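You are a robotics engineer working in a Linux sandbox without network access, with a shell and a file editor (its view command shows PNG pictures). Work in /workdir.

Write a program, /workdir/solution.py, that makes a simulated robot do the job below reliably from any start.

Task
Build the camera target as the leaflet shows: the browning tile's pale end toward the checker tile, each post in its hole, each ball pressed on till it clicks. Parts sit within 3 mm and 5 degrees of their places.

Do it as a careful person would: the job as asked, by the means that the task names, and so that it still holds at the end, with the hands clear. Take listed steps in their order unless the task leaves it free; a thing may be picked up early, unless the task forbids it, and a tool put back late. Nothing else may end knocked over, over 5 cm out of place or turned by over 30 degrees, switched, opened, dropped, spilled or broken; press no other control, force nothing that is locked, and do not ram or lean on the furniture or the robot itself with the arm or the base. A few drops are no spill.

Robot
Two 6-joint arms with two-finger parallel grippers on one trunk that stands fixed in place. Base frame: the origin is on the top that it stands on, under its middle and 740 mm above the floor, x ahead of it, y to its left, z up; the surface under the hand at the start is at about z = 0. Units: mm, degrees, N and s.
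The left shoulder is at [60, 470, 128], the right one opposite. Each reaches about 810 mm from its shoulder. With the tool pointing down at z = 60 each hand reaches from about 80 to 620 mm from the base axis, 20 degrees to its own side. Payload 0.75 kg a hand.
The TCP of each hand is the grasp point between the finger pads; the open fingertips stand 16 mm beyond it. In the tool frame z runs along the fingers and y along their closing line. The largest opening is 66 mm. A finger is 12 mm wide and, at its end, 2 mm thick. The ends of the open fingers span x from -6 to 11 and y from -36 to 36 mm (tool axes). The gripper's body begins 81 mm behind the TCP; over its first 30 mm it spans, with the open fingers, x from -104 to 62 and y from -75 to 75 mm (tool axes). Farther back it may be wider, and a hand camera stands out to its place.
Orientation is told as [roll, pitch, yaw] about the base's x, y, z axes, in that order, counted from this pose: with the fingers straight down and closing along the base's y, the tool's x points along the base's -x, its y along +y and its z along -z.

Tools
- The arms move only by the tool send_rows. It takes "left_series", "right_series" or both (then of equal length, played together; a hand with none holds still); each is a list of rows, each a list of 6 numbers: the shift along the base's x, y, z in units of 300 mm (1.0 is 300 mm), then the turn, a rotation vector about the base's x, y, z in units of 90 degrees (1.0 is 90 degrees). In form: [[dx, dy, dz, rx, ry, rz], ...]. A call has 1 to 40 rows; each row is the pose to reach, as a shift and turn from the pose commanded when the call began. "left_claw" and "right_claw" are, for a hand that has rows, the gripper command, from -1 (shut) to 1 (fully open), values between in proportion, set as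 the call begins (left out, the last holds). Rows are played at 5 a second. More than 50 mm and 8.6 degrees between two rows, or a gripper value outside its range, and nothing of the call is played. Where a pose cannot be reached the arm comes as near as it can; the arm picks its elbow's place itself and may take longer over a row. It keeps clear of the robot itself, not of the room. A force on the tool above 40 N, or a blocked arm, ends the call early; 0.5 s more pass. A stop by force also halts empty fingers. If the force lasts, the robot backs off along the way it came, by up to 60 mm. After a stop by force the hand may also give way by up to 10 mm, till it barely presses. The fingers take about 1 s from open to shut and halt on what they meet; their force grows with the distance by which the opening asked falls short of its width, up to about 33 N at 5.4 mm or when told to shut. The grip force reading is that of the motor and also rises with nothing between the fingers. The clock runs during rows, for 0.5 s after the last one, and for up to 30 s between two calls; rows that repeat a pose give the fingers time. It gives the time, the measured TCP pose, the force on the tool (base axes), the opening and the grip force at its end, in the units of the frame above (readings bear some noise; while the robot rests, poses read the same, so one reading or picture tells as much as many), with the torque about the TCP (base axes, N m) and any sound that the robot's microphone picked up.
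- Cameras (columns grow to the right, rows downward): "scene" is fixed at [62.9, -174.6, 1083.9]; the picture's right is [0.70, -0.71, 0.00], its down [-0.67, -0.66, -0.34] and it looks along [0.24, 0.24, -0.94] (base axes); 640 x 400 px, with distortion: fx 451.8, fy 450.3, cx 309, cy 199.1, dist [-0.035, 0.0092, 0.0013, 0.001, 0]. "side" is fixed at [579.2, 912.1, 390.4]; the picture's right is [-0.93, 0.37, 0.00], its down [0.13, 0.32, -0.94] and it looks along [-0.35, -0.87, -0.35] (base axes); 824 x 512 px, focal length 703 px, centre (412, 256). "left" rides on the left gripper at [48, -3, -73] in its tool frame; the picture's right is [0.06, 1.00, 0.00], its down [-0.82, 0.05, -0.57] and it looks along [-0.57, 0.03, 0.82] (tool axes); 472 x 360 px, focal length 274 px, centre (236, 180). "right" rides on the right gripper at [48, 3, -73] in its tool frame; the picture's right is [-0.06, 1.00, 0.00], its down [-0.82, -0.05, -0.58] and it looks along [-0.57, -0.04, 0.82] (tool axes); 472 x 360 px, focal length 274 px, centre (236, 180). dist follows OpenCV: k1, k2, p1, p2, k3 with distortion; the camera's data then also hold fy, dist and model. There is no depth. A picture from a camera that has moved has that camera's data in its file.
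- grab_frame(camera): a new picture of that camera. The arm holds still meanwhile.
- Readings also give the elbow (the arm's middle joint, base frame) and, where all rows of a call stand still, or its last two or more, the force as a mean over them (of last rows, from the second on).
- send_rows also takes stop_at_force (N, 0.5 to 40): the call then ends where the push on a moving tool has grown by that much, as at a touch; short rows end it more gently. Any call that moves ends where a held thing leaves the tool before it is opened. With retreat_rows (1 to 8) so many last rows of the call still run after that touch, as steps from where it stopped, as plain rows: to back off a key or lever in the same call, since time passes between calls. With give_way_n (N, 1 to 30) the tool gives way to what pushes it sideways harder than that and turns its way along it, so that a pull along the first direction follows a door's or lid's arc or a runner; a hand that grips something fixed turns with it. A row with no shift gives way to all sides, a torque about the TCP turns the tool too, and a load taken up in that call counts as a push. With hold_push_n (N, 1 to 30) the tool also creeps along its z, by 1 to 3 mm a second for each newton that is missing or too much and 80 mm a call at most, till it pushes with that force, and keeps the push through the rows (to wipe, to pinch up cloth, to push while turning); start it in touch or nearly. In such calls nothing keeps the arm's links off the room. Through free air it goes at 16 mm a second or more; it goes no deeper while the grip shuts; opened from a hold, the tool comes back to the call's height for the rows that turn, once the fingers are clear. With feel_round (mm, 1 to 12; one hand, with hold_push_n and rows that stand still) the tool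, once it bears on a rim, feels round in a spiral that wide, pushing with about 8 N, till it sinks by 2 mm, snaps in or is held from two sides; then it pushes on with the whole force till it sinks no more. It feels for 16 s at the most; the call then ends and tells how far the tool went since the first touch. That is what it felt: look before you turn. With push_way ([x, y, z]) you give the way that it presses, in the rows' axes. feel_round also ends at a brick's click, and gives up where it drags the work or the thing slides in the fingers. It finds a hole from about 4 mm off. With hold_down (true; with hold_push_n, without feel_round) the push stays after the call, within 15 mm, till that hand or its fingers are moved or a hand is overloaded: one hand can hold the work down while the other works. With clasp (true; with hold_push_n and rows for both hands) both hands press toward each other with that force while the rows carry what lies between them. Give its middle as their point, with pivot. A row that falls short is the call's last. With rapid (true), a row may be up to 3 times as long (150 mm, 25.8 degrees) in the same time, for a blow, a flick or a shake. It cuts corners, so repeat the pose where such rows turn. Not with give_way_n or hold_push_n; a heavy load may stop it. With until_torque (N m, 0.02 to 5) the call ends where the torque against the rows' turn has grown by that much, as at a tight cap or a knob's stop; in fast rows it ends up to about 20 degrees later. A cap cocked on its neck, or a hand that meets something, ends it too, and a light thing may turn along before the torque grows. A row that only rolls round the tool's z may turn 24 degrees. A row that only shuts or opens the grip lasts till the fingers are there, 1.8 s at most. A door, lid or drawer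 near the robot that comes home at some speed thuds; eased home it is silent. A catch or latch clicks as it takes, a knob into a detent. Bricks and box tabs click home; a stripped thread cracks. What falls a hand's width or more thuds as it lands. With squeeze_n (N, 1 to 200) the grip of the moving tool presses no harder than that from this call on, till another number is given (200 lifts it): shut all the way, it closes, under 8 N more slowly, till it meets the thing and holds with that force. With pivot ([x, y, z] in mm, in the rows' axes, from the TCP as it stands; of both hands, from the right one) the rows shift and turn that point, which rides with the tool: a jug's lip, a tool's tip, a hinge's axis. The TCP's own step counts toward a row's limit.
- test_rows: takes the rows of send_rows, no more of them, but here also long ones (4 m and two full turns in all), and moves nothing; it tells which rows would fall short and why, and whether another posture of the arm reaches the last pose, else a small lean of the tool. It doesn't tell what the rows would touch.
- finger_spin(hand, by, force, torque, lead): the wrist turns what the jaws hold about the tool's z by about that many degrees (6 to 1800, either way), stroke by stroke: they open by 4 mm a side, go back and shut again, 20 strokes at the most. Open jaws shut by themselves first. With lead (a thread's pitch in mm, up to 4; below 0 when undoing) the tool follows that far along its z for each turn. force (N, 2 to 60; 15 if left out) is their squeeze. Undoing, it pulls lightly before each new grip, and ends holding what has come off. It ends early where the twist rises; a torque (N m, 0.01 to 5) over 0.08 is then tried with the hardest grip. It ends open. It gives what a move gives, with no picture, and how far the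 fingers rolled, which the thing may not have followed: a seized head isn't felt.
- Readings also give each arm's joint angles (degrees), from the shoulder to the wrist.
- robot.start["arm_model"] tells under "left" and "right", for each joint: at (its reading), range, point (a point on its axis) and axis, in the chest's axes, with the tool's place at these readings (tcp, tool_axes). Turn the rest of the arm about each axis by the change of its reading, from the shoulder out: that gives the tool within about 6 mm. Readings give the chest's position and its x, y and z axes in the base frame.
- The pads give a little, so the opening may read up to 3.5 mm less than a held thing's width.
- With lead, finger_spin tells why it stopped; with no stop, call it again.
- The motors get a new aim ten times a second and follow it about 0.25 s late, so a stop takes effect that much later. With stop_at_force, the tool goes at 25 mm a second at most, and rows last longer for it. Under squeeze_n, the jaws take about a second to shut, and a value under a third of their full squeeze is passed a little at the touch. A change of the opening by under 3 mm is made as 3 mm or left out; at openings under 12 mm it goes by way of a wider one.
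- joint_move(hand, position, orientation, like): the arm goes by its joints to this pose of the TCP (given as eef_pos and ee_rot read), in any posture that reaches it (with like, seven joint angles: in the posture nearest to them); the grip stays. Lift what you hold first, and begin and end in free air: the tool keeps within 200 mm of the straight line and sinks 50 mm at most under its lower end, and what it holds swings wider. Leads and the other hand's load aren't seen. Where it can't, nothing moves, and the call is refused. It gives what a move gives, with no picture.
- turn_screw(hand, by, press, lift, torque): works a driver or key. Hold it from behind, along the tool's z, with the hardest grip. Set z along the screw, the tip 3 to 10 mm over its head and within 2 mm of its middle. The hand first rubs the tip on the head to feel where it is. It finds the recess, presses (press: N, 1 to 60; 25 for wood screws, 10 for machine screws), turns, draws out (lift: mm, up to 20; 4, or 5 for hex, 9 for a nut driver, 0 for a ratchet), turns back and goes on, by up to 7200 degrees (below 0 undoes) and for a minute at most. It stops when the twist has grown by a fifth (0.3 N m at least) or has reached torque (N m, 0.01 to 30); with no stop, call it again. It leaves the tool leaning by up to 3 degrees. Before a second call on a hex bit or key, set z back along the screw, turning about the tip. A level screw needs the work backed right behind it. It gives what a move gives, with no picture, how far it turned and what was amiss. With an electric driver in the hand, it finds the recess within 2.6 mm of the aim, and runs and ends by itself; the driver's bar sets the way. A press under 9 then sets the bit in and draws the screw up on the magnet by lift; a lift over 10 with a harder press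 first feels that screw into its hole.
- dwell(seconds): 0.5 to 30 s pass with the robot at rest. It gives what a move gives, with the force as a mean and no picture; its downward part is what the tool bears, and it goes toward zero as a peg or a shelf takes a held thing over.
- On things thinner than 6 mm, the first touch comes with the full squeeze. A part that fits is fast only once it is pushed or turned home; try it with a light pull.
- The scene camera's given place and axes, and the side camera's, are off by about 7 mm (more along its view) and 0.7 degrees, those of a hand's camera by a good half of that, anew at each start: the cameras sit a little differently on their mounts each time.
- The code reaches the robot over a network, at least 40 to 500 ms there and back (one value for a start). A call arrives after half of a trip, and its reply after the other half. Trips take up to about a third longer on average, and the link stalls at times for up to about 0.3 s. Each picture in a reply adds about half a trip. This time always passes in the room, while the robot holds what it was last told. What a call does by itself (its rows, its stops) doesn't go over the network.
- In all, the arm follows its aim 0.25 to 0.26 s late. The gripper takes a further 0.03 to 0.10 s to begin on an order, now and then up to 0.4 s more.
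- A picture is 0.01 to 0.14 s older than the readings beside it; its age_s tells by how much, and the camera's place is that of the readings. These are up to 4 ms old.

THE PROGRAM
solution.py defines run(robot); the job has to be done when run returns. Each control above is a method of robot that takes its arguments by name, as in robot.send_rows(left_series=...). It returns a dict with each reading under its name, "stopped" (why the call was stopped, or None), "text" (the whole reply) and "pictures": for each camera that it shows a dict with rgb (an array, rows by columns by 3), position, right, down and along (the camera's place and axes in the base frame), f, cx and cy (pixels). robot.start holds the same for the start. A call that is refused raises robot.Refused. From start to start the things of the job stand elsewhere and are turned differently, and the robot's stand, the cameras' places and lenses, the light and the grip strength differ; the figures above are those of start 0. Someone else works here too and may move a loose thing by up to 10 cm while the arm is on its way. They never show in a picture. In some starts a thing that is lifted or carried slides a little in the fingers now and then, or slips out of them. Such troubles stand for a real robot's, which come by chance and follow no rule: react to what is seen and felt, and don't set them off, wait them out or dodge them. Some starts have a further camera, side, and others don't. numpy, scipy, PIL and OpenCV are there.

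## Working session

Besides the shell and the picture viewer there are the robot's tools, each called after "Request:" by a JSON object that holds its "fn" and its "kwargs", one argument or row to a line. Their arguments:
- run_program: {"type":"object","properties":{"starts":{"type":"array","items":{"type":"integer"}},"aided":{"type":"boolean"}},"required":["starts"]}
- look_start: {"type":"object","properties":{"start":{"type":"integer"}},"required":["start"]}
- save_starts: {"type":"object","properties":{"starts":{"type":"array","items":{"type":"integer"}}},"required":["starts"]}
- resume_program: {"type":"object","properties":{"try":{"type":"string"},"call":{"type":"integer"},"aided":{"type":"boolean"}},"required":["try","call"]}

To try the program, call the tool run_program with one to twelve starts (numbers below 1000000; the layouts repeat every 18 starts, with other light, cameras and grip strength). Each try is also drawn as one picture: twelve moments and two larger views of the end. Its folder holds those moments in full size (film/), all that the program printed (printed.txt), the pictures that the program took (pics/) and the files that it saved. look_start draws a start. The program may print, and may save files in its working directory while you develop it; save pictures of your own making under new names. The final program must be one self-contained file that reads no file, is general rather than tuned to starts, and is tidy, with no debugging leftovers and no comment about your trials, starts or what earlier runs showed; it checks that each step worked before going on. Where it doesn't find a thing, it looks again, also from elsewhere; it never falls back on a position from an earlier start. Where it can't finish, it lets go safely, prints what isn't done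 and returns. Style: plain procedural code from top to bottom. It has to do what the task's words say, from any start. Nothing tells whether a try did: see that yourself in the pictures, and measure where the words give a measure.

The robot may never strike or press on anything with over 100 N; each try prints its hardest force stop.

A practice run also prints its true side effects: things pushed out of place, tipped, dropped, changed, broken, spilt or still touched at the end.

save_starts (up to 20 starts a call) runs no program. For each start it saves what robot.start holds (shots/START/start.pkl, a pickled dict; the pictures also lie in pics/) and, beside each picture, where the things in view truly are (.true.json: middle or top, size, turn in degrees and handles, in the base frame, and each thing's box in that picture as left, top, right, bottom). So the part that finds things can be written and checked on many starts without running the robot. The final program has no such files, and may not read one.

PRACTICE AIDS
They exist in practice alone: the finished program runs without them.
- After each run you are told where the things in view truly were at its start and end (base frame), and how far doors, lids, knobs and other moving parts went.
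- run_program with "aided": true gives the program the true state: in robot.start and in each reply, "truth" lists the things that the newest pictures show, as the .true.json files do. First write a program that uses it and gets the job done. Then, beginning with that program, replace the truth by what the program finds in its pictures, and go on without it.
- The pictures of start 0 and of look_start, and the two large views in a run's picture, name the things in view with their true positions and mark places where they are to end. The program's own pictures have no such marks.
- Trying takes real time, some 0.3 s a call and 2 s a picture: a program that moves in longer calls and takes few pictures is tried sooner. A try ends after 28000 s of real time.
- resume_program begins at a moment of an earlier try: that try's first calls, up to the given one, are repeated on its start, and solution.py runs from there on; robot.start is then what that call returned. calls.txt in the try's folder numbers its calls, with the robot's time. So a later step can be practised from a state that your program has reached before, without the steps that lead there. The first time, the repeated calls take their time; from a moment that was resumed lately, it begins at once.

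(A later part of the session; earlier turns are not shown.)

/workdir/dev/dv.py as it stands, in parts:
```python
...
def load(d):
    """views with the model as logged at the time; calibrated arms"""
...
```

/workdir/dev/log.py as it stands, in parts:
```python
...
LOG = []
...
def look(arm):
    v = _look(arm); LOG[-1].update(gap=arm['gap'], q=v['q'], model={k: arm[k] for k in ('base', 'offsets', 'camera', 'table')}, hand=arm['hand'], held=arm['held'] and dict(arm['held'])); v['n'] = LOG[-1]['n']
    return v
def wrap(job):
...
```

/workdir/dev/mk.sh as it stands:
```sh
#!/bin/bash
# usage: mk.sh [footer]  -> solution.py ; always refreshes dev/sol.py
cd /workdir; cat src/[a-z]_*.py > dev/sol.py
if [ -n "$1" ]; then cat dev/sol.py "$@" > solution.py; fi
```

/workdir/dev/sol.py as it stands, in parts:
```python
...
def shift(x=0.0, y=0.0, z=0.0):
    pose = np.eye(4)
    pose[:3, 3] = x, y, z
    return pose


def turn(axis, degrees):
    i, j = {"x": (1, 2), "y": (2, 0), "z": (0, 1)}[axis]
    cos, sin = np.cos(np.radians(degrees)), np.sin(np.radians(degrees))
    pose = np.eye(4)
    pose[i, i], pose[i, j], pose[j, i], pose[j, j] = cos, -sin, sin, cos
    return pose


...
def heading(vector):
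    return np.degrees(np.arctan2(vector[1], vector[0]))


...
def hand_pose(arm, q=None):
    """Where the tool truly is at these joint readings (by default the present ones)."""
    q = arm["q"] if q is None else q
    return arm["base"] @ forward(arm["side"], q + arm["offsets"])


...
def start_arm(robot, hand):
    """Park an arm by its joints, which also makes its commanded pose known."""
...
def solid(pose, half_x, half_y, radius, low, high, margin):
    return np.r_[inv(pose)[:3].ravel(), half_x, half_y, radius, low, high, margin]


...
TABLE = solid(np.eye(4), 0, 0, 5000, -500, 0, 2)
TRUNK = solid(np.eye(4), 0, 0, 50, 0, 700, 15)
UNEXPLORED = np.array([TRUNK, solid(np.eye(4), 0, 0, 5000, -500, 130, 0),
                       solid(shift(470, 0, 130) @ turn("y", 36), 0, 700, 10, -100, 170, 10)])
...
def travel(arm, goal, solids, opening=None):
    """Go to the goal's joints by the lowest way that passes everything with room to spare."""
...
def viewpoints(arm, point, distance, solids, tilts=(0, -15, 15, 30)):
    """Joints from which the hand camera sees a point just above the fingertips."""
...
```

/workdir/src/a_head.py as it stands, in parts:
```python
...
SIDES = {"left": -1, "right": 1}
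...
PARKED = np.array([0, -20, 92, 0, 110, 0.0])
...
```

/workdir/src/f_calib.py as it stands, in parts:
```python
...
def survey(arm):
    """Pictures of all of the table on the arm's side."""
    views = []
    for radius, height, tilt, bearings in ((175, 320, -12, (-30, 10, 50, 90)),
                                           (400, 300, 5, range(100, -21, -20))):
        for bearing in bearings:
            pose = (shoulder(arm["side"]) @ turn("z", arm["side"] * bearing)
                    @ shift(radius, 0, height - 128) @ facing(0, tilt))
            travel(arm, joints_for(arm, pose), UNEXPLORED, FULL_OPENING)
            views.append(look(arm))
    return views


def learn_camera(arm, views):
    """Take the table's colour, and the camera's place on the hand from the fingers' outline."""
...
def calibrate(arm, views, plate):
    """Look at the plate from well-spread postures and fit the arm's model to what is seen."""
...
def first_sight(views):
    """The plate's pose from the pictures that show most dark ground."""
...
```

View /workdir/tmp/a.png

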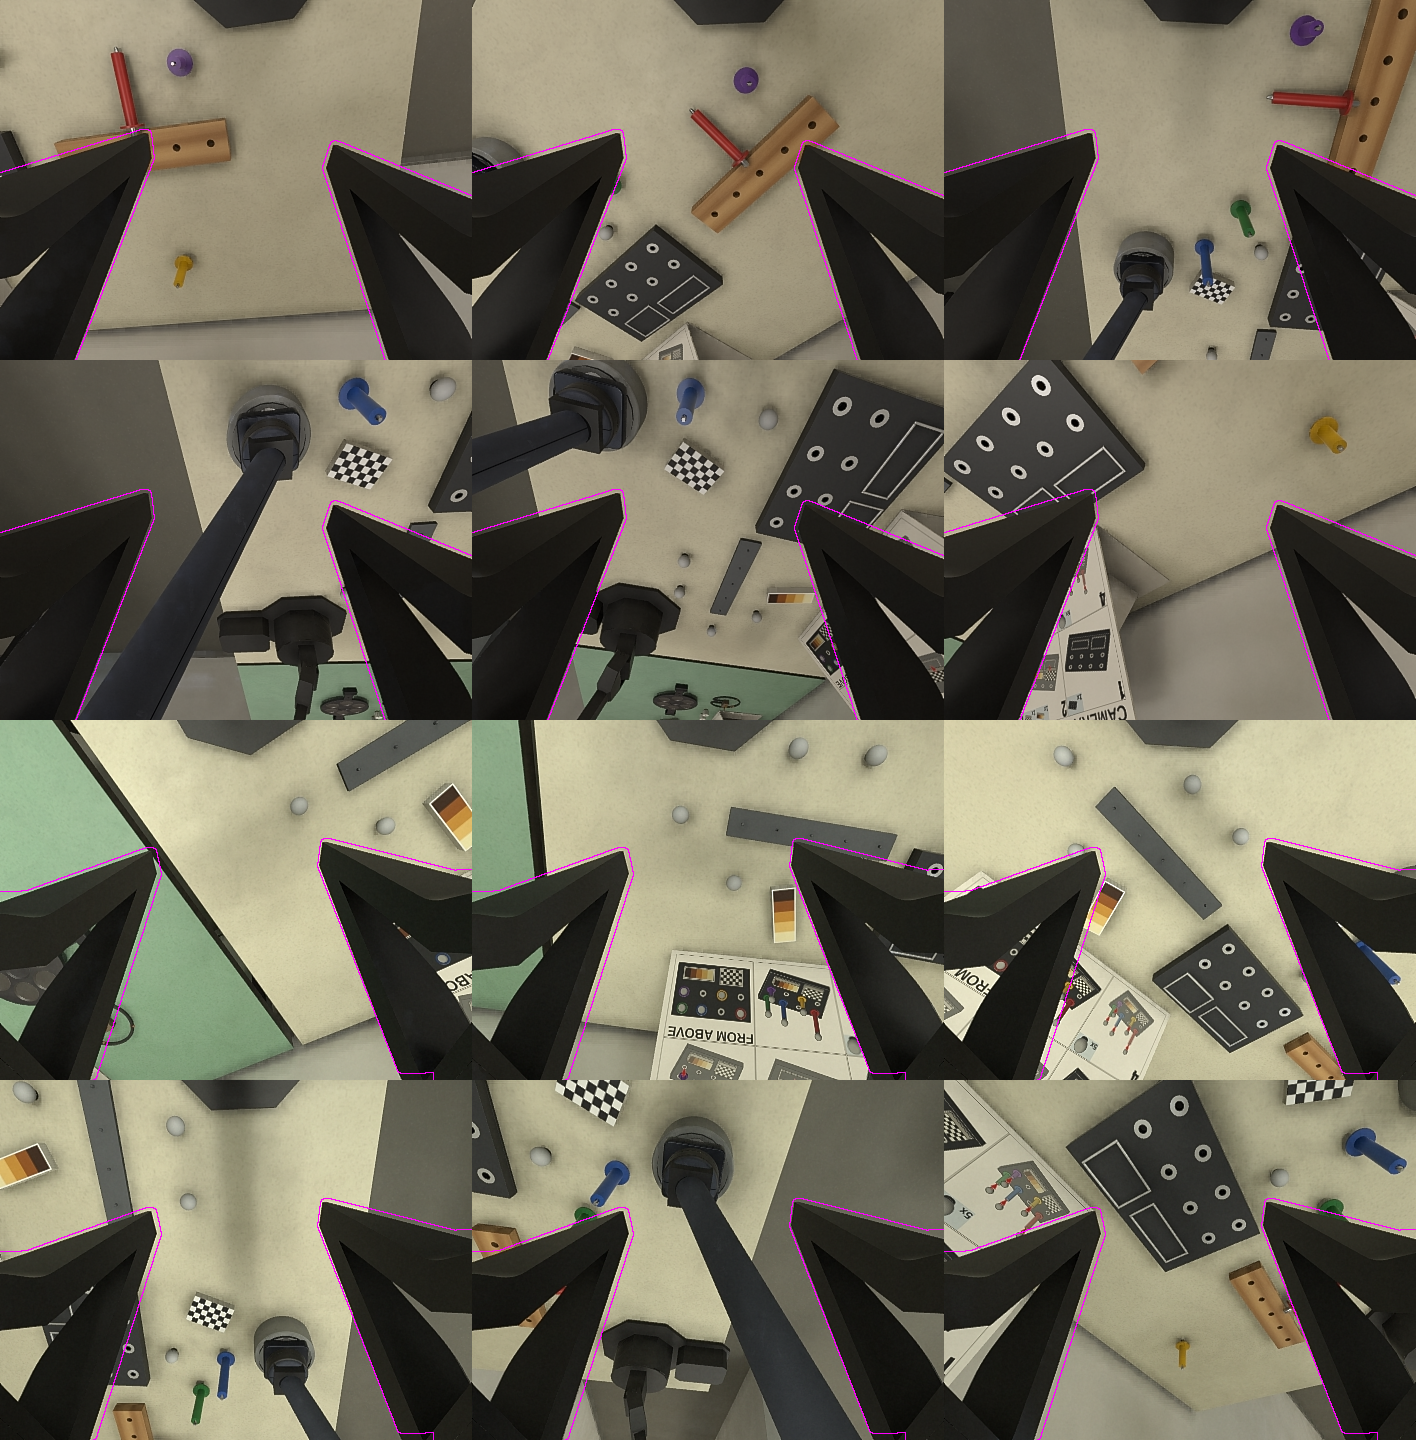

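```bash
cd /workdir; sed -i 's/range(100, -21, -20)/range(86, -21, -21)/' src/f_calib.py; cat > dev/x1.py <<'E'
def job(robot):
    arms = {h: start_arm(robot, h) for h in SIDES}; views = {}; plate = None; truth = {}
    for h, arm in arms.items():
        views[h] = survey(arm); learn_camera(arm, views[h])
        if plate is None: plate = first_sight(views[h])
        p = calibrate(arm, views[h], plate)
        print(h, len(arm['sightings']), p[:3, 3], heading(p[:2, 0]).round(1), arm['offsets'], robot.clock)
        LOG.append(dict(k='cal', hand=h, plate=p, model={k: arm[k] for k in ('base', 'offsets', 'camera', 'table')}))
        travel(arm, PARKED, UNEXPLORED)
    robot.grab_frame(camera='scene')
    T = {(t['name'], tuple(t['centre'])): t for e in LOG if 'r' in e for t in e['r'].get('truth') or []}
    S = [TABLE, TRUNK]
    for t in T.values():
        P = shift(*t['centre'][:2]) @ turn('z', t['yaw'])
        if t['tilt']: S.append(solid(P, 0, 0, 65, 0, 36, 3))
        else: S.append(solid(P, t['size'][0] / 2, t['size'][1] / 2, 0, 0, t['foot_top_z'][1], 3))
    S = np.array(S); rng = np.random.default_rng(0); balls = 0
    if int(plate[0, 3] / 30) not in (6, 8, 10): return
    for h, arm in arms.items():
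        for t in T.values():
            if t['name'].split()[-1] not in ('post', 'ball', 'tile') or (t['centre'][1] > 0) != (h == 'left'): continue
            if 'ball' in t['name']:
                balls += 1
                if balls > 2: continue
            Q = [q for d in (130, 160) for q in viewpoints(arm, t['centre'], d, S, (0, 20, 40))]
            if not Q: continue
            Q = [Q[i] for i in rng.permutation(len(Q))[:3]]
            for q in sorted(Q, key=lambda q: q[5]):
                travel(arm, q, S); look(arm); LOG[-1]['of'] = t
        travel(arm, PARKED, S)
run = wrap(job)
E
dev/mk.sh dev/log.py dev/x1.py; python -c "import solution"
```

```text
(no output)
```

Request:
{"fn": "run_program", "kwargs": {
  "starts": [37,38,39,40,41,42,43,44,46,49,50,52],
  "aided": true
}}

```text
start 37: the program ran to its end; ended at 142 s after 66 calls; force stops 0; side effects: none; picture: runs/010_start37/film.png
truly, at the start (base frame, mm): target plate middle [258.0, 114.0, 13.0], turned -92.0 degrees; checker tile middle [313.0, -131.0, 8.0], turned -123.0 degrees; browning tile middle [307.0, -286.0, 8.0], turned -78.0 degrees; red post middle [291.0, 617.0, 13.0], turned -75.0 degrees; blue post middle [406.0, 423.0, 51.0], turned 46.0 degrees; green post middle [146.0, 321.0, 12.0], turned -112.0 degrees; yellow post middle [78.0, 153.0, 36.0], turned -24.0 degrees; purple post middle [186.0, 393.0, 29.0], turned 98.0 degrees; marker ball middle [410.0, 142.0, 14.0], turned -152.0 degrees; marker ball middle [63.0, 83.0, 14.0], turned -46.0 degrees; marker ball middle [130.0, 77.0, 14.0], turned -121.0 degrees; marker ball middle [150.0, -260.0, 14.0], turned -86.0 degrees; marker ball middle [107.0, -183.0, 14.0], turned 71.0 degrees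; peg strip middle [200.0, -150.0, 7.0], turned -90.0 degrees; leaflet middle [504.0, -132.0, 133.0], turned -91.0 degrees; post block middle [250.0, 430.0, 10.0], turned -90.0 degrees
truly, at the end (base frame, mm): target plate middle [258.0, 114.0, 13.0], turned -92.0 degrees; checker tile middle [313.0, -131.0, 8.0], turned -123.0 degrees; browning tile middle [307.0, -286.0, 8.0], turned -78.0 degrees; red post middle [291.0, 617.0, 13.0], turned -75.0 degrees; blue post middle [406.0, 423.0, 51.0], turned 46.0 degrees; green post middle [146.0, 321.0, 12.0], turned -112.0 degrees; yellow post middle [78.0, 153.0, 36.0], turned -24.0 degrees; purple post middle [186.0, 393.0, 29.0], turned 98.0 degrees; marker ball middle [410.0, 142.0, 14.0], turned -152.0 degrees; marker ball middle [63.0, 83.0, 14.0], turned -46.0 degrees; marker ball middle [130.0, 77.0, 14.0], turned -121.0 degrees; marker ball middle [150.0, -260.0, 14.0], turned -86.0 degrees; marker ball middle [107.0, -183.0, 14.0], turned 71.0 degrees; post block middle [250.0, 430.0, 10.0], turned -90.0 degrees
left 10 [251.5 115.8  26. ] -90.9 [ 0.  -0.5  0.2 -2.1  3.1 -3. ] 64.8
right 9 [252.5 115.   26. ] -91.6 [ 0.  -0.3 -0.1  0.1  1.5 -3.2] 134.6
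cpu 32

start 38: the program ran to its end; ended at 133 s after 67 calls; force stops 0; side effects: none; picture: runs/010_start38/film.png
truly, at the start (base frame, mm): target plate middle [355.0, -49.0, 13.0], turned -93.0 degrees; checker tile middle [272.0, -534.0, 8.0], turned 104.0 degrees; browning tile middle [359.0, -435.0, 8.0], turned -73.0 degrees; red post middle [187.0, 348.0, 13.0], turned -1.0 degrees; blue post middle [372.0, 175.0, 51.0], turned 144.0 degrees; green post middle [168.0, 92.0, 44.0], turned 38.0 degrees; yellow post middle [398.0, 336.0, 36.0], turned -3.0 degrees; purple post middle [468.0, 216.0, 29.0], turned -126.0 degrees; marker ball middle [323.0, -333.0, 14.0], turned -45.0 degrees; marker ball middle [399.0, -327.0, 14.0], turned -117.0 degrees; marker ball middle [163.0, -8.0, 14.0], turned 151.0 degrees; marker ball middle [374.0, -241.0, 14.0], turned 140.0 degrees; marker ball middle [142.0, -246.0, 14.0], turned 83.0 degrees; post block middle [300.0, 230.0, 10.0], turned -90.0 degrees; peg strip middle [250.0, -350.0, 7.0], turned -90.0 degrees; leaflet middle [563.0, -332.0, 133.0], turned -91.0 degrees
truly, at the end (base frame, mm): target plate middle [355.0, -49.0, 13.0], turned -93.0 degrees; checker tile middle [272.0, -534.0, 8.0], turned 104.0 degrees; browning tile middle [359.0, -435.0, 8.0], turned -73.0 degrees; red post middle [187.0, 348.0, 13.0], turned -1.0 degrees; blue post middle [372.0, 175.0, 51.0], turned 144.0 degrees; green post middle [168.0, 92.0, 44.0], turned 38.0 degrees; yellow post middle [398.0, 336.0, 36.0], turned -3.0 degrees; purple post middle [468.0, 216.0, 29.0], turned -126.0 degrees; marker ball middle [323.0, -333.0, 14.0], turned -45.0 degrees; marker ball middle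 [399.0, -327.0, 14.0], turned -117.0 degrees; marker ball middle [163.0, -8.0, 14.0], turned 151.0 degrees; marker ball middle [374.0, -241.0, 14.0], turned 140.0 degrees; marker ball middle [142.0, -246.0, 14.0], turned 83.0 degrees; peg strip middle [250.0, -350.0, 7.0], turned -90.0 degrees; leaflet middle [563.0, -332.0, 133.0], turned -91.0 degrees; post block middle [300.0, 230.0, 10.0], turned -90.0 degrees
left 10 [362.8 -41.1  26. ] -92.2 [ 0.  -0.4  0.3 -2.7 -0.2 -0.9] 58.9
right 9 [345.9 -43.5  26. ] -92.6 [ 0.  -0.  -0.1  2.1  1.8 -0.7] 126.9
cpu 27

start 39: the program ran to its end; ended at 134 s after 65 calls; force stops 0; side effects: none; picture: runs/010_start39/film.png
truly, at the start (base frame, mm): target plate middle [354.0, 4.0, 13.0], turned -91.0 degrees; checker tile middle [455.0, -232.0, 8.0], turned -174.0 degrees; browning tile middle [202.0, -174.0, 8.0], turned -107.0 degrees; red post middle [423.0, 224.0, 13.0], turned 7.0 degrees; blue post middle [521.0, 274.0, 51.0], turned 63.0 degrees; green post middle [451.0, 330.0, 44.0], turned 71.0 degrees; yellow post middle [212.0, -24.0, 36.0], turned 120.0 degrees; purple post middle [542.0, 140.0, 29.0], turned -137.0 degrees; marker ball middle [173.0, 50.0, 14.0], turned -70.0 degrees; marker ball middle [304.0, -494.0, 14.0], turned -86.0 degrees; marker ball middle [516.0, 23.0, 14.0], turned 50.0 degrees; marker ball middle [369.0, -238.0, 14.0], turned -30.0 degrees; marker ball middle [371.0, -378.0, 14.0], turned 175.0 degrees; peg strip middle [300.0, -300.0, 7.0], turned -90.0 degrees; leaflet middle [625.0, -274.0, 133.0], turned -89.0 degrees; post block middle [350.0, 280.0, 10.0], turned -90.0 degrees
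truly, at the end (base frame, mm): target plate middle [354.0, 4.0, 13.0], turned -91.0 degrees; checker tile middle [455.0, -232.0, 8.0], turned -174.0 degrees; browning tile middle [202.0, -174.0, 8.0], turned -107.0 degrees; red post middle [423.0, 224.0, 13.0], turned 7.0 degrees; blue post middle [521.0, 274.0, 51.0], turned 63.0 degrees; green post middle [451.0, 330.0, 44.0], turned 71.0 degrees; yellow post middle [212.0, -24.0, 36.0], turned 120.0 degrees; purple post middle [542.0, 140.0, 29.0], turned -137.0 degrees; marker ball middle [173.0, 50.0, 14.0], turned -70.0 degrees; marker ball middle [304.0, -494.0, 14.0], turned -86.0 degrees; marker ball middle [516.0, 23.0, 14.0], turned 50.0 degrees; marker ball middle [369.0, -238.0, 14.0], turned -30.0 degrees; marker ball middle [371.0, -378.0, 14.0], turned 175.0 degrees; peg strip middle [300.0, -300.0, 7.0], turned -90.0 degrees; post block middle [350.0, 280.0, 10.0], turned -90.0 degrees
left 9 [347.7   2.7  26. ] -91.0 [ 0.   0.2 -0.2  0.4  2.3  1.2] 58.9
right 10 [346.8   7.5  26. ] -90.6 [0.  0.2 0.1 1.5 1.  3.6] 127.3
cpu 31

start 40: the program ran to its end; ended at 134 s after 65 calls; force stops 0; side effects: none; picture: runs/010_start40/film.png
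truly, at the start (base frame, mm): target plate middle [355.0, 1.0, 13.0], turned -91.0 degrees; checker tile middle [339.0, -239.0, 8.0], turned 159.0 degrees; browning tile middle [377.0, -364.0, 8.0], turned -126.0 degrees; red post middle [408.0, 413.0, 13.0], turned -132.0 degrees; blue post middle [162.0, 36.0, 51.0], turned -143.0 degrees; green post middle [486.0, 25.0, 44.0], turned 18.0 degrees; yellow post middle [494.0, 287.0, 36.0], turned 106.0 degrees; purple post middle [398.0, 202.0, 29.0], turned 22.0 degrees; marker ball middle [212.0, -495.0, 14.0], turned 94.0 degrees; marker ball middle [249.0, -402.0, 22.0], turned -17.0 degrees; marker ball middle [175.0, -70.0, 14.0], turned 154.0 degrees; marker ball middle [308.0, -150.0, 14.0], turned -85.0 degrees; marker ball middle [76.0, -264.0, 14.0], turned -73.0 degrees; post block middle [300.0, 280.0, 10.0], turned -90.0 degrees; peg strip middle [247.0, -337.0, 7.0], turned -88.0 degrees; leaflet middle [565.0, -307.0, 133.0], turned -91.0 degrees
truly, at the end (base frame, mm): target plate middle [355.0, 1.0, 13.0], turned -91.0 degrees; checker tile middle [339.0, -239.0, 8.0], turned 159.0 degrees; browning tile middle [377.0, -364.0, 8.0], turned -126.0 degrees; red post middle [408.0, 413.0, 13.0], turned -132.0 degrees; blue post middle [162.0, 36.0, 51.0], turned -143.0 degrees; green post middle [486.0, 25.0, 44.0], turned 18.0 degrees; yellow post middle [494.0, 287.0, 36.0], turned 106.0 degrees; purple post middle [398.0, 202.0, 29.0], turned 22.0 degrees; marker ball middle [212.0, -495.0, 14.0], turned 94.0 degrees; marker ball middle [249.0, -402.0, 22.0], turned -17.0 degrees; marker ball middle [175.0, -70.0, 14.0], turned 154.0 degrees; marker ball middle [308.0, -150.0, 14.0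], turned -85.0 degrees; marker ball middle [76.0, -264.0, 14.0], turned -73.0 degrees; peg strip middle [247.0, -337.0, 7.0], turned -88.0 degrees; post block middle [300.0, 280.0, 10.0], turned -90.0 degrees; leaflet middle [565.0, -307.0, 133.0], turned -91.0 degrees
left 9 [365.7   3.5  26. ] -90.5 [ 0.   0.3  0.1 -1.2 -2.4 -1.4] 61.9
right 9 [353.1   4.3  26. ] -90.6 [ 0.  -0.4  0.4  1.1 -0.4 -1. ] 127.7
cpu 27

start 41: the program ran to its end; ended at 266 s after 125 calls; force stops 1, the hardest at 61 N; side effects: none; picture: runs/010_start41/film.png
truly, at the start (base frame, mm): target plate middle [250.0, 90.0, 13.0], turned 69.0 degrees; checker tile middle [453.0, -145.0, 8.0], turned 79.0 degrees; browning tile middle [392.0, -339.0, 8.0], turned -165.0 degrees; red post middle [181.0, 295.0, 13.0], turned 29.0 degrees; blue post middle [338.0, 578.0, 51.0], turned 139.0 degrees; green post middle [530.0, 184.0, 44.0], turned 119.0 degrees; yellow post middle [555.0, 353.0, 36.0], turned -16.0 degrees; purple post middle [471.0, 309.0, 29.0], turned -40.0 degrees; marker ball middle [161.0, -367.0, 14.0], turned -170.0 degrees; marker ball middle [442.0, -31.0, 14.0], turned -17.0 degrees; marker ball middle [240.0, -143.0, 14.0], turned -143.0 degrees; marker ball middle [76.0, -127.0, 14.0], turned -112.0 degrees; marker ball middle [349.0, -128.0, 14.0], turned -59.0 degrees; peg strip middle [300.0, -200.0, 7.0], turned -90.0 degrees; post block middle [350.0, 380.0, 10.0], turned -90.0 degrees; leaflet middle [620.0, -184.0, 133.0], turned -92.0 degrees
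truly, at the end (base frame, mm): target plate middle [250.0, 90.0, 13.0], turned 69.0 degrees; checker tile middle [453.0, -145.0, 8.0], turned 79.0 degrees; browning tile middle [392.0, -339.0, 8.0], turned -165.0 degrees; red post middle [181.0, 295.0, 13.0], turned 29.0 degrees; blue post middle [338.0, 578.0, 51.0], turned 139.0 degrees; green post middle [530.0, 184.0, 44.0], turned 119.0 degrees; yellow post middle [555.0, 353.0, 36.0], turned -16.0 degrees; purple post middle [471.0, 309.0, 29.0], turned -40.0 degrees; marker ball middle [161.0, -367.0, 14.0], turned -170.0 degrees; marker ball middle [442.0, -31.0, 14.0], turned -17.0 degrees; marker ball middle [240.0, -143.0, 14.0], turned -143.0 degrees; marker ball middle [76.0, -127.0, 14.0], turned -112.0 degrees; marker ball middle [349.0, -128.0, 14.0], turned -59.0 degrees; post block middle [350.0, 380.0, 10.0], turned -90.0 degrees; peg strip middle [300.0, -200.0, 7.0], turned -90.0 degrees
left 9 [261.9  89.8  26. ] 69.0 [-0.  -0.2 -0.3 -0.5 -2.2  0.1] 56.1
right 9 [239.1  90.6  26. ] 69.0 [-0.   0.3  0.1  0.7  2.1  0.6] 115.1
STOP 123 stopped in row 14 (right hand): the force on the tool passed its limit at 61 N (the readings are from after th
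cpu 31

start 42: the program ran to its end; ended at 271 s after 127 calls; force stops 1, the hardest at 40 N; side effects: none; picture: runs/010_start42/film.png
truly, at the start (base frame, mm): target plate middle [296.0, -21.0, 13.0], turned -88.0 degrees; checker tile middle [320.0, -238.0, 8.0], turned 43.0 degrees; browning tile middle [38.0, -125.0, 8.0], turned -5.0 degrees; red post middle [149.0, 343.0, 13.0], turned 86.0 degrees; blue post middle [345.0, 140.0, 51.0], turned 147.0 degrees; green post middle [157.0, 228.0, 44.0], turned 30.0 degrees; yellow post middle [410.0, 178.0, 36.0], turned 154.0 degrees; purple post middle [160.0, 114.0, 29.0], turned 14.0 degrees; marker ball middle [330.0, -467.0, 14.0], turned -52.0 degrees; marker ball middle [338.0, -380.0, 14.0], turned -98.0 degrees; marker ball middle [271.0, -330.0, 14.0], turned 145.0 degrees; marker ball middle [307.0, -520.0, 14.0], turned 36.0 degrees; marker ball middle [130.0, -80.0, 14.0], turned -51.0 degrees; post block middle [250.0, 280.0, 10.0], turned -90.0 degrees; leaflet middle [506.0, -280.0, 133.0], turned -89.0 degrees; peg strip middle [200.0, -300.0, 7.0], turned -90.0 degrees
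truly, at the end (base frame, mm): target plate middle [237.0, -33.0, 13.0], turned -92.0 degrees; checker tile middle [320.0, -238.0, 8.0], turned 43.0 degrees; browning tile middle [38.0, -125.0, 8.0], turned -5.0 degrees; red post middle [151.0, 352.0, 12.0], turned 88.0 degrees; blue post middle [345.0, 140.0, 51.0], turned 147.0 degrees; green post middle [145.0, 169.0, 13.0], turned -19.0 degrees; yellow post middle [410.0, 178.0, 36.0], turned 154.0 degrees; purple post middle [160.0, 114.0, 29.0], turned 14.0 degrees; marker ball middle [330.0, -467.0, 14.0], turned -52.0 degrees; marker ball middle [338.0, -380.0, 14.0], turned -98.0 degrees; marker ball middle [271.0, -330.0, 14.0], turned 145.0 degrees; marker ball middle [307.0, -520.0, 14.0], turned 36.0 degrees; marker ball middle [130.0, -80.0, 14.0], turned -51.0 degrees; post block middle [257.0, 311.0, 10.0], turned -84.0 degrees; leaflet middle [506.0, -280.0, 133.0], turned -89.0 degrees; peg strip middle [200.0, -300.0, 7.0], turned -90.0 degrees
left 9 [318.5  -7.7  26. ] -86.0 [ 0.   0.5  0.  -6.1 -2.6 -0.4] 59.2
right 10 [294.1 -17.5  26. ] -87.5 [ 0.  -0.6  0.5  1.7 -0.8  3. ] 122.7
STOP 92 stopped in row 8 (left hand): the force on the tool passed its limit at 40 N (the readings are from after the 
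cpu 44

start 43: the program ran to its end; ended at 119 s after 65 calls; force stops 0; side effects: none; picture: runs/010_start43/film.png
truly, at the start (base frame, mm): target plate middle [384.0, 88.0, 13.0], turned -85.0 degrees; checker tile middle [453.0, -116.0, 8.0], turned 68.0 degrees; browning tile middle [452.0, -201.0, 8.0], turned 1.0 degrees; red post middle [296.0, 577.0, 13.0], turned -66.0 degrees; blue post middle [132.0, 239.0, 51.0], turned 155.0 degrees; green post middle [446.0, 406.0, 44.0], turned 132.0 degrees; yellow post middle [276.0, 359.0, 36.0], turned 117.0 degrees; purple post middle [267.0, 290.0, 29.0], turned 58.0 degrees; marker ball middle [486.0, -348.0, 14.0], turned -165.0 degrees; marker ball middle [340.0, -360.0, 14.0], turned -2.0 degrees; marker ball middle [236.0, -168.0, 14.0], turned 60.0 degrees; marker ball middle [226.0, -100.0, 14.0], turned 90.0 degrees; marker ball middle [104.0, -311.0, 14.0], turned 132.0 degrees; peg strip middle [300.0, -200.0, 7.0], turned -90.0 degrees; post block middle [350.0, 380.0, 10.0], turned -90.0 degrees; leaflet middle [624.0, -184.0, 133.0], turned -90.0 degrees
truly, at the end (base frame, mm): target plate middle [384.0, 88.0, 13.0], turned -85.0 degrees; checker tile middle [453.0, -116.0, 8.0], turned 68.0 degrees; browning tile middle [452.0, -201.0, 8.0], turned 1.0 degrees; red post middle [296.0, 577.0, 13.0], turned -66.0 degrees; blue post middle [132.0, 239.0, 51.0], turned 155.0 degrees; green post middle [446.0, 406.0, 44.0], turned 132.0 degrees; yellow post middle [276.0, 359.0, 36.0], turned 117.0 degrees; purple post middle [267.0, 290.0, 29.0], turned 58.0 degrees; marker ball middle [486.0, -348.0, 14.0], turned -165.0 degrees; marker ball middle [340.0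, -360.0, 14.0], turned -2.0 degrees; marker ball middle [236.0, -168.0, 14.0], turned 60.0 degrees; marker ball middle [226.0, -100.0, 14.0], turned 90.0 degrees; marker ball middle [104.0, -311.0, 14.0], turned 132.0 degrees; post block middle [350.0, 380.0, 10.0], turned -90.0 degrees; peg strip middle [300.0, -200.0, 7.0], turned -90.0 degrees
left 9 [390.   88.6  26. ] -84.9 [ 0.   0.3 -0.  -0.  -1.4  7.8] 62.1
right 8 [383.   85.6  26. ] -85.4 [-0.   0.  -0.3 -1.   2.  -0.5] 113.3
cpu 31

start 44: the program ran to its end; ended at 132 s after 65 calls; force stops 0; side effects: none; picture: runs/010_start44/film.png
truly, at the start (base frame, mm): target plate middle [333.0, -7.0, 13.0], turned 5.0 degrees; checker tile middle [411.0, -182.0, 8.0], turned 12.0 degrees; browning tile middle [445.0, -407.0, 8.0], turned -74.0 degrees; red post middle [495.0, 296.0, 13.0], turned -16.0 degrees; blue post middle [338.0, 178.0, 51.0], turned 18.0 degrees; green post middle [248.0, 287.0, 44.0], turned 178.0 degrees; yellow post middle [277.0, 129.0, 36.0], turned 22.0 degrees; purple post middle [373.0, 526.0, 29.0], turned -86.0 degrees; marker ball middle [379.0, -290.0, 14.0], turned 120.0 degrees; marker ball middle [292.0, -261.0, 22.0], turned 6.0 degrees; marker ball middle [220.0, -310.0, 14.0], turned 156.0 degrees; marker ball middle [377.0, -362.0, 14.0], turned 114.0 degrees; marker ball middle [188.0, -397.0, 14.0], turned -24.0 degrees; peg strip middle [300.0, -250.0, 7.0], turned -90.0 degrees; post block middle [350.0, 330.0, 10.0], turned -90.0 degrees; leaflet middle [627.0, -173.0, 133.0], turned -90.0 degrees
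truly, at the end (base frame, mm): target plate middle [333.0, -7.0, 13.0], turned 5.0 degrees; checker tile middle [411.0, -182.0, 8.0], turned 12.0 degrees; browning tile middle [445.0, -407.0, 8.0], turned -74.0 degrees; red post middle [495.0, 296.0, 13.0], turned -16.0 degrees; blue post middle [338.0, 178.0, 51.0], turned 18.0 degrees; green post middle [248.0, 287.0, 44.0], turned 178.0 degrees; yellow post middle [277.0, 129.0, 36.0], turned 22.0 degrees; purple post middle [373.0, 526.0, 29.0], turned -86.0 degrees; marker ball middle [379.0, -290.0, 14.0], turned 120.0 degrees; marker ball middle [292.0, -261.0, 22.0], turned 6.0 degrees; marker ball middle [220.0, -310.0, 14.0], turned 156.0 degrees; marker ball middle [377.0, -362.0, 14.0], turned 114.0 degrees; marker ball middle [188.0, -397.0, 14.0], turned -24.0 degrees; post block middle [350.0, 330.0, 10.0], turned -90.0 degrees; peg strip middle [300.0, -250.0, 7.0], turned -90.0 degrees
left 9 [322.4 -10.4  26. ] 4.1 [-0.   0.2 -0.   2.4  1.3  0.8] 61.2
right 9 [326.5  -3.8  26. ] 5.0 [0.  0.1 0.1 1.1 1.2 0.8] 126.0
cpu 25

start 46: the program ran to its end; ended at 114 s after 65 calls; force stops 0; side effects: none; picture: runs/010_start46/film.png
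truly, at the start (base frame, mm): target plate middle [374.0, 129.0, 13.0], turned -91.0 degrees; checker tile middle [412.0, -101.0, 8.0], turned -129.0 degrees; browning tile middle [336.0, -340.0, 8.0], turned -34.0 degrees; red post middle [432.0, 461.0, 16.0], turned 100.0 degrees; blue post middle [546.0, 332.0, 51.0], turned -7.0 degrees; green post middle [223.0, 488.0, 44.0], turned 143.0 degrees; yellow post middle [182.0, 94.0, 36.0], turned 122.0 degrees; purple post middle [418.0, 594.0, 29.0], turned -45.0 degrees; marker ball middle [284.0, 283.0, 14.0], turned 76.0 degrees; marker ball middle [145.0, -66.0, 14.0], turned 124.0 degrees; marker ball middle [134.0, -263.0, 14.0], turned -33.0 degrees; marker ball middle [237.0, -140.0, 14.0], turned 17.0 degrees; marker ball middle [108.0, 101.0, 14.0], turned -41.0 degrees; post block middle [350.0, 430.0, 10.0], turned -90.0 degrees; peg strip middle [300.0, -150.0, 7.0], turned -90.0 degrees; leaflet middle [594.0, 20.0, 133.0], turned -90.0 degrees
truly, at the end (base frame, mm): target plate middle [374.0, 129.0, 13.0], turned -91.0 degrees; checker tile middle [412.0, -101.0, 8.0], turned -129.0 degrees; browning tile middle [336.0, -340.0, 8.0], turned -34.0 degrees; red post middle [432.0, 461.0, 16.0], turned 100.0 degrees; blue post middle [546.0, 332.0, 51.0], turned -7.0 degrees; green post middle [223.0, 488.0, 44.0], turned 143.0 degrees; yellow post middle [182.0, 94.0, 36.0], turned 122.0 degrees; purple post middle [418.0, 594.0, 29.0], turned -45.0 degrees; marker ball middle [284.0, 283.0, 14.0], turned 76.0 degrees; marker ball middle [145.0, -66.0, 14.0], turned 124.0 degrees; marker ball middle [134.0, -263.0, 14.0], turned -33.0 degrees; marker ball middle [237.0, -140.0, 14.0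], turned 17.0 degrees; marker ball middle [108.0, 101.0, 14.0], turned -41.0 degrees; post block middle [350.0, 430.0, 10.0], turned -90.0 degrees
left 9 [368.1 127.   26. ] -91.2 [ 0.   0.   0.3  0.5  0.5 -3. ] 57.7
right 7 [372.2 130.9  26. ] -90.6 [-0.  -0.3 -0.1  1.   0.3 -3.1] 107.8
cpu 27

start 49: the program ran to its end; ended at 243 s after 122 calls; force stops 0; side effects: none; picture: runs/010_start49/film.png
truly, at the start (base frame, mm): target plate middle [311.0, -6.0, 13.0], turned -88.0 degrees; checker tile middle [169.0, -191.0, 8.0], turned -60.0 degrees; browning tile middle [234.0, -517.0, 8.0], turned -133.0 degrees; red post middle [474.0, 62.0, 13.0], turned -42.0 degrees; blue post middle [442.0, 270.0, 51.0], turned 130.0 degrees; green post middle [265.0, 484.0, 44.0], turned 108.0 degrees; yellow post middle [124.0, 244.0, 36.0], turned 76.0 degrees; purple post middle [196.0, 401.0, 13.0], turned -72.0 degrees; marker ball middle [153.0, -98.0, 14.0], turned -34.0 degrees; marker ball middle [328.0, -172.0, 14.0], turned 126.0 degrees; marker ball middle [162.0, -302.0, 14.0], turned 153.0 degrees; marker ball middle [323.0, -269.0, 14.0], turned -38.0 degrees; marker ball middle [375.0, -196.0, 14.0], turned -28.0 degrees; peg strip middle [250.0, -300.0, 7.0], turned -90.0 degrees; post block middle [297.0, 294.0, 10.0], turned -86.0 degrees; leaflet middle [556.0, -267.0, 133.0], turned -93.0 degrees
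truly, at the end (base frame, mm): target plate middle [311.0, -6.0, 13.0], turned -88.0 degrees; checker tile middle [169.0, -191.0, 8.0], turned -60.0 degrees; browning tile middle [234.0, -517.0, 8.0], turned -133.0 degrees; red post middle [474.0, 62.0, 13.0], turned -42.0 degrees; blue post middle [442.0, 270.0, 51.0], turned 130.0 degrees; green post middle [265.0, 484.0, 44.0], turned 108.0 degrees; yellow post middle [124.0, 244.0, 36.0], turned 76.0 degrees; purple post middle [196.0, 401.0, 13.0], turned -72.0 degrees; marker ball middle [153.0, -98.0, 14.0], turned -34.0 degrees; marker ball middle [328.0, -172.0, 14.0], turned 126.0 degrees; marker ball middle [162.0, -302.0, 14.0], turned 153.0 degrees; marker ball middle [323.0, -269.0, 14.0], turned -38.0 degrees; marker ball middle [375.0, -196.0, 14.0], turned -28.0 degrees; post block middle [297.0, 294.0, 10.0], turned -86.0 degrees; peg strip middle [250.0, -300.0, 7.0], turned -90.0 degrees; leaflet middle [556.0, -267.0, 133.0], turned -93.0 degrees
left 10 [304.5 -12.7  26. ] -88.6 [ 0.  -0.5  0.   2.4  0.   1.7] 57.9
right 9 [310.1  -3.2  26. ] -87.6 [-0.   0.5 -0.4  1.1 -0.  -0.4] 114.5
cpu 29

start 50: the program ran to its end; ended at 285 s after 124 calls; force stops 0; side effects: none; picture: runs/010_start50/film.png
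truly, at the start (base frame, mm): target plate middle [196.0, 12.0, 13.0], turned 4.0 degrees; checker tile middle [389.0, -105.0, 8.0], turned 149.0 degrees; browning tile middle [368.0, -256.0, 8.0], turned -127.0 degrees; red post middle [432.0, 359.0, 13.0], turned -168.0 degrees; blue post middle [165.0, 196.0, 51.0], turned 7.0 degrees; green post middle [362.0, 297.0, 44.0], turned -156.0 degrees; yellow post middle [446.0, 176.0, 36.0], turned 12.0 degrees; purple post middle [422.0, 98.0, 29.0], turned -148.0 degrees; marker ball middle [219.0, -446.0, 14.0], turned -72.0 degrees; marker ball middle [390.0, 33.0, 14.0], turned 118.0 degrees; marker ball middle [258.0, -297.0, 22.0], turned -104.0 degrees; marker ball middle [101.0, -209.0, 14.0], turned -28.0 degrees; marker ball middle [150.0, -365.0, 14.0], turned -88.0 degrees; leaflet middle [559.0, -158.0, 133.0], turned -86.0 degrees; post block middle [300.0, 280.0, 10.0], turned -90.0 degrees; peg strip middle [235.0, -268.0, 7.0], turned -82.0 degrees
truly, at the end (base frame, mm): target plate middle [196.0, 12.0, 13.0], turned 4.0 degrees; checker tile middle [389.0, -105.0, 8.0], turned 149.0 degrees; browning tile middle [368.0, -256.0, 8.0], turned -127.0 degrees; red post middle [432.0, 359.0, 13.0], turned -168.0 degrees; blue post middle [165.0, 196.0, 51.0], turned 7.0 degrees; green post middle [362.0, 297.0, 44.0], turned -156.0 degrees; yellow post middle [446.0, 176.0, 36.0], turned 12.0 degrees; purple post middle [422.0, 98.0, 29.0], turned -148.0 degrees; marker ball middle [219.0, -446.0, 14.0], turned -72.0 degrees; marker ball middle [390.0, 33.0, 14.0], turned 118.0 degrees; marker ball middle [258.0, -297.0, 22.0], turned -104.0 degrees; marker ball middle [101.0, -209.0, 14.0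], turned -28.0 degrees; marker ball middle [150.0, -365.0, 14.0], turned -88.0 degrees; post block middle [300.0, 280.0, 10.0], turned -90.0 degrees; peg strip middle [235.0, -268.0, 7.0], turned -82.0 degrees
left 10 [189.1   8.7  26. ] 3.4 [ 0.   0.1  0.1  2.   0.3 -2.9] 61.3
right 10 [198.8  15.5  26. ] 4.6 [ 0.   0.5  0.   1.5 -2.6 -2.2] 129.0
cpu 42

start 52: the program ran to its end; ended at 124 s after 65 calls; force stops 0; side effects: none; picture: runs/010_start52/film.png
truly, at the start (base frame, mm): target plate middle [235.0, -16.0, 13.0], turned -88.0 degrees; checker tile middle [80.0, -161.0, 8.0], turned -98.0 degrees; browning tile middle [351.0, -369.0, 8.0], turned 100.0 degrees; red post middle [334.0, 471.0, 13.0], turned -93.0 degrees; blue post middle [194.0, 287.0, 51.0], turned 113.0 degrees; green post middle [409.0, -14.0, 44.0], turned 165.0 degrees; yellow post middle [187.0, 390.0, 36.0], turned -31.0 degrees; purple post middle [508.0, 194.0, 13.0], turned -67.0 degrees; marker ball middle [221.0, -469.0, 14.0], turned -87.0 degrees; marker ball middle [378.0, -153.0, 14.0], turned 53.0 degrees; marker ball middle [358.0, -278.0, 14.0], turned 90.0 degrees; marker ball middle [397.0, -215.0, 14.0], turned -56.0 degrees; marker ball middle [102.0, -280.0, 14.0], turned 168.0 degrees; post block middle [370.0, 269.0, 10.0], turned -65.0 degrees; leaflet middle [562.0, -191.0, 133.0], turned -92.0 degrees; peg strip middle [250.0, -300.0, 7.0], turned -90.0 degrees
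truly, at the end (base frame, mm): target plate middle [235.0, -16.0, 13.0], turned -88.0 degrees; checker tile middle [80.0, -161.0, 8.0], turned -98.0 degrees; browning tile middle [351.0, -369.0, 8.0], turned 100.0 degrees; red post middle [334.0, 471.0, 13.0], turned -93.0 degrees; blue post middle [194.0, 287.0, 51.0], turned 113.0 degrees; green post middle [409.0, -14.0, 44.0], turned 165.0 degrees; yellow post middle [187.0, 390.0, 36.0], turned -31.0 degrees; purple post middle [508.0, 194.0, 13.0], turned -67.0 degrees; marker ball middle [221.0, -469.0, 14.0], turned -87.0 degrees; marker ball middle [378.0, -153.0, 14.0], turned 53.0 degrees; marker ball middle [358.0, -278.0, 14.0], turned 90.0 degrees; marker ball middle [397.0, -215.0, 14.0], turned -56.0 degrees; marker ball middle [102.0, -280.0, 14.0], turned 168.0 degrees; peg strip middle [250.0, -300.0, 7.0], turned -90.0 degrees; post block middle [370.0, 269.0, 10.0], turned -65.0 degrees
left 10 [236.3 -12.9  26. ] -87.3 [ 0.  -0.5  0.7 -1.7  0.3 -1.4] 55.6
right 10 [231.  -12.8  26. ] -87.7 [ 0.   0.1 -0.1  1.6  0.2 -0.8] 117.8
cpu 29
```

```bash
cd /workdir; cat > tmp/c1.py <<'E'
import sys;sys.path.insert(0,'dev')
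from dv import *
for d in('41','42'):
    L,arms,V=load('runs/010_start'+d)
    for i,e in enumerate(L):
        if e['k']=='send_rows' and e['r']['stopped']:
            f=next(x for x in L[i:] if x['k']=='follow');a=arms[f['hand']]
            print(d,e['n'],'end',f['q'],hand_pose(a,f['q'])[:3,3],e['r'][f['hand']+'_mean force'] if f['hand']+'_mean force' in e['r'] else '')
            print('from',f['q0'].round(0),hand_pose(a,f['q0'])[:3,3].round(0))
            for q in f['path'][:18:2]: print(q.round(0),hand_pose(a,q)[:3,3].round(0),hand_pose(a,q)[:3,2])
    for e in L:
        if e['k']=='follow' and abs(e['q']-e['path'][-1]).max()>1.5: print('lag',e['hand'],e['path'][-1].round(0),(e['q']-e['path'][-1]).round(1))
E
python tmp/c1.py
```

```text
41 123 end [ 60.04  -7.82 144.77 -27.06  32.72 -60.9 ] [ 233.41 -270.89   26.5 ] 
from [  51.  -34.  156.   -1.   56. -175.] [ 146. -366.   52.]
[  51.  -31.  153.   -2.   56. -167.] [ 155. -356.   60.] [ 0.01 -0.02 -1.  ]
[  52.  -27.  147.   -3.   57. -152.] [ 175. -336.   74.] [ 0.03 -0.02 -1.  ]
[  52.  -22.  141.   -4.   59. -137.] [ 195. -314.   86.] [ 0.04 -0.03 -1.  ]
[  52.  -17.  135.   -5.   60. -122.] [ 215. -293.   96.] [ 0.06 -0.04 -1.  ]
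[  52.  -13.  129.   -6.   61. -107.] [ 235. -271.  104.] [ 0.08 -0.04 -1.  ]
[ 53.  -8. 123.  -7.  62. -93.] [ 255. -249.  111.] [ 0.1  -0.05 -0.99]
[ 53.  -3. 117.  -9.  63. -78.] [ 274. -227.  115.] [ 0.12 -0.06 -0.99]
[ 53.   1. 111. -10.  64. -63.] [ 293. -205.  118.] [ 0.13 -0.06 -0.99]
[ 54.   6. 105. -11.  65. -48.] [ 311. -184.  119.] [ 0.15 -0.07 -0.99]
lag right [ 44. -31. 152.  -1.  56. -16.] [  2.1  -3.8  -2.3  -0.1   5.9 -93.9]
lag right [ 81. -31. 149. -18.  70. 128.] [ -32.    -5.2   -2.2   17.6   -2.8 -302.6]
lag right [  50.   54.   35.   -1.   88. -151.] [  0.1 -59.6 104.6  -0.2 -44.1 -17.1]
lag right [ 53.  36.  70. -13.  55.  37.] [  -1.3  -69.8   85.6   12.2    1.  -212.1]
lag right [ 56.  46.  53. -21.  75.  80.] [   3.8  -53.7   91.9   -6.5  -42.  -140.4]
lag right [  0. -20.  92.   0. 110.   0.] [ 1.6  0.2 -1.1 -1.3  0.5  1.1]
42 92 end [ 61.06   6.64 124.53 -36.17  44.18 126.35] [316.48 192.46  51.56] 
from [ 51.  -1. 139. -90.   5. 150.] [314. 175.  61.]
[ 51.  -2. 139. -69.  12. 129.] [327. 193.  64.] [ 0.53 -0.4  -0.75]
[ 50.  -2. 136. -44.  20.  99.] [337. 217.  60.] [ 0.53 -0.25 -0.81]
[ 48.  -0. 132. -37.  25.  82.] [355. 224.  64.] [ 0.53 -0.19 -0.82]
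[ 46.   2. 128. -30.  29.  65.] [370. 230.  66.] [ 0.51 -0.13 -0.85]
[ 44.   3. 124. -24.  34.  48.] [381. 235.  67.] [ 0.47 -0.08 -0.88]
[ 42.   5. 120. -17.  38.  31.] [390. 238.  68.] [ 0.42 -0.06 -0.91]
[ 40.   7. 116. -10.  42.  14.] [396. 239.  70.] [ 0.35 -0.05 -0.94]
[ 38.   9. 112.  -3.  47.  -3.] [401. 237.  72.] [ 0.28 -0.06 -0.96]
[ 35.  10. 108.   4.  51. -20.] [405. 232.  76.] [ 0.2  -0.09 -0.98]
lag left [ 86. -51. 159. -13.  67.  74.] [-9.   2.1 -6.   1.7  3.9 -8.2]
lag left [ 89. -33. 151. -13.  72. 118.] [-7.4  0.4 -6.1  0.9  5.7 -6.4]
lag left [ 55. -35. 149.   7.  68. 135.] [-5.8  1.3 -6.3  1.9  6.3 -4. ]
lag left [  31.   39.   63.   38.  106. -128.] [-0.7  0.9 -7.8  1.1  3.   6.1]
lag left [ 71.  25.  86. -30.  88. 120.] [-2.   1.2 -7.6  1.4  5.9 -2.9]
lag left [ 63.  47.  47. -19. 119. 139.] [ -1.4   2.1 -10.6  -1.    6.2  -4. ]
lag left [  57.   20.   97.   18.  104. -164.] [  0.8  13.4 -26.7 -22.  -10.1 275.2]
lag left [ 68. -14. 126.   7.  69. -72.] [ -7.8  -1.3  15.2   4.7 -42.   76.3]
lag left [ 52. -27. 141.  25.  56. -58.] [  9.6   7.1   9.1 -35.5 -41.6 126.4]
lag left [  18.   27.   87.   46.   82. -114.] [ 47.8 -23.9  37.5 -79.5 -35.6 289.5]
lag left [ 20.   8. 117.  58.  48. -94.] [  30.8   -8.7   21.5 -148.3  -43.   244.6]
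lag left [ 28.  16.  94.  28.  67. -80.] [ 32.6  -9.7  30.  -63.9 -22.6 206.1]
lag left [  75.    6.  106.    7.   69. -145.] [ 0.5 -0.5 -1.5 -1.3  1.7  1.3]
lag left [  58.   33.   77.   30.  104. -144.] [ 0.3  0.1 -2.  -1.   1.3  0.4]
lag left [  52.   26.   90.   37.   93. -135.] [ 0.2  0.7 -2.  -0.9  1.5  1. ]
lag left [  0. -20.  92.   0. 110.   0.] [-0.7  0.7 -1.5  1.2  1.1 -0.5]
lag right [ -38.  -16.  151.   53.   51. -119.] [ 0.   1.6 -0.2  0.4 -0.9 -0.9]
```

```bash
cd /workdir; cat > tmp/c2.py <<'E'
import sys;sys.path.insert(0,'dev')
from dv import *
import collections
C=collections.Counter()
for d in sorted(glob.glob('runs/010_start*')):
    L=pickle.load(open(d+'/log.pkl','rb'));c=0
    for i,e in enumerate(L):
        if e['k']=='send_rows':
            t=e['r']['text'].split('\nclock')[0]
            if not t.startswith('clock') and c<3:
                c+=1;f=next(x for x in L[i:] if x['k']=='follow')
                print(d[-2:],e['n'],t[:400],f['q0'].round(0),f['path'][-1].round(0),f['q'].round(0),len(f['path']))
print(e['r']['text'] if 0 else [x for x in L if x['k']=='send_rows'][3]['r']['text'])
print([x for x in L if x['k']=='send_rows'][3]['r'].keys())
E
python tmp/c2.py | cut -c1-600 | head -70
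```

```text
clock: 11.8
left_eef_pos: [59.9, 292.0, 319.5]
left_ee_rot: [0.2, 12.1, -89.6]
left_force: [0.5, 1.5, -1.6]
left_ft_torque: [0.11, 0.04, -0.02]
left_grip_width: 66.1
left_grasp_force: 0.1
left_joint angles: [90.2, -23.8, 0.0, 96.7, -0.1, 119.2, 0.5]
left_elbow: [60.1, 537.2, 426.9]
right_eef_pos: [294.1, -469.5, 319.4]
right_ee_rot: [-0.2, 3.0, 0.2]
right_force: [4.7, 0.8, 2.6]
right_ft_torque: [-0.04, -0.09, -0.09]
right_grip_width: 66.1
right_grasp_force: 0.0
right_joint angles: [0.3, -19.2, 0.0, 92.1, -0.2, 110.1, 0.1]
right_elbow: [17.9, -469.9, 431.0]
left joints allow a turn about the tool's z of: [170.0, -170.0]
chest position: [0.1, 0.1, 128.0]
chest axes: [[1.0, 0.0, 0.0], [0.0, 1.0, 0.0], [0.0, 0.0, 1.0]]
dict_keys(['stopped', 'text', 'clock', 'left_eef_pos', 'left_ee_rot', 'left_force', 'left_ft_torque', 'left_grip_width', 'left_grasp_force', 'left_joint angles', 'left_elbow', 'right_eef_pos', 'right_ee_rot', 'right_force', 'right_ft_torque', 'right_grip_width', 'right_grasp_force', 'right_joint angles', 'right_elbow', "left joints allow a turn about the tool's z of", 'chest position', 'chest axes', 'truth', 'pictures'])
```

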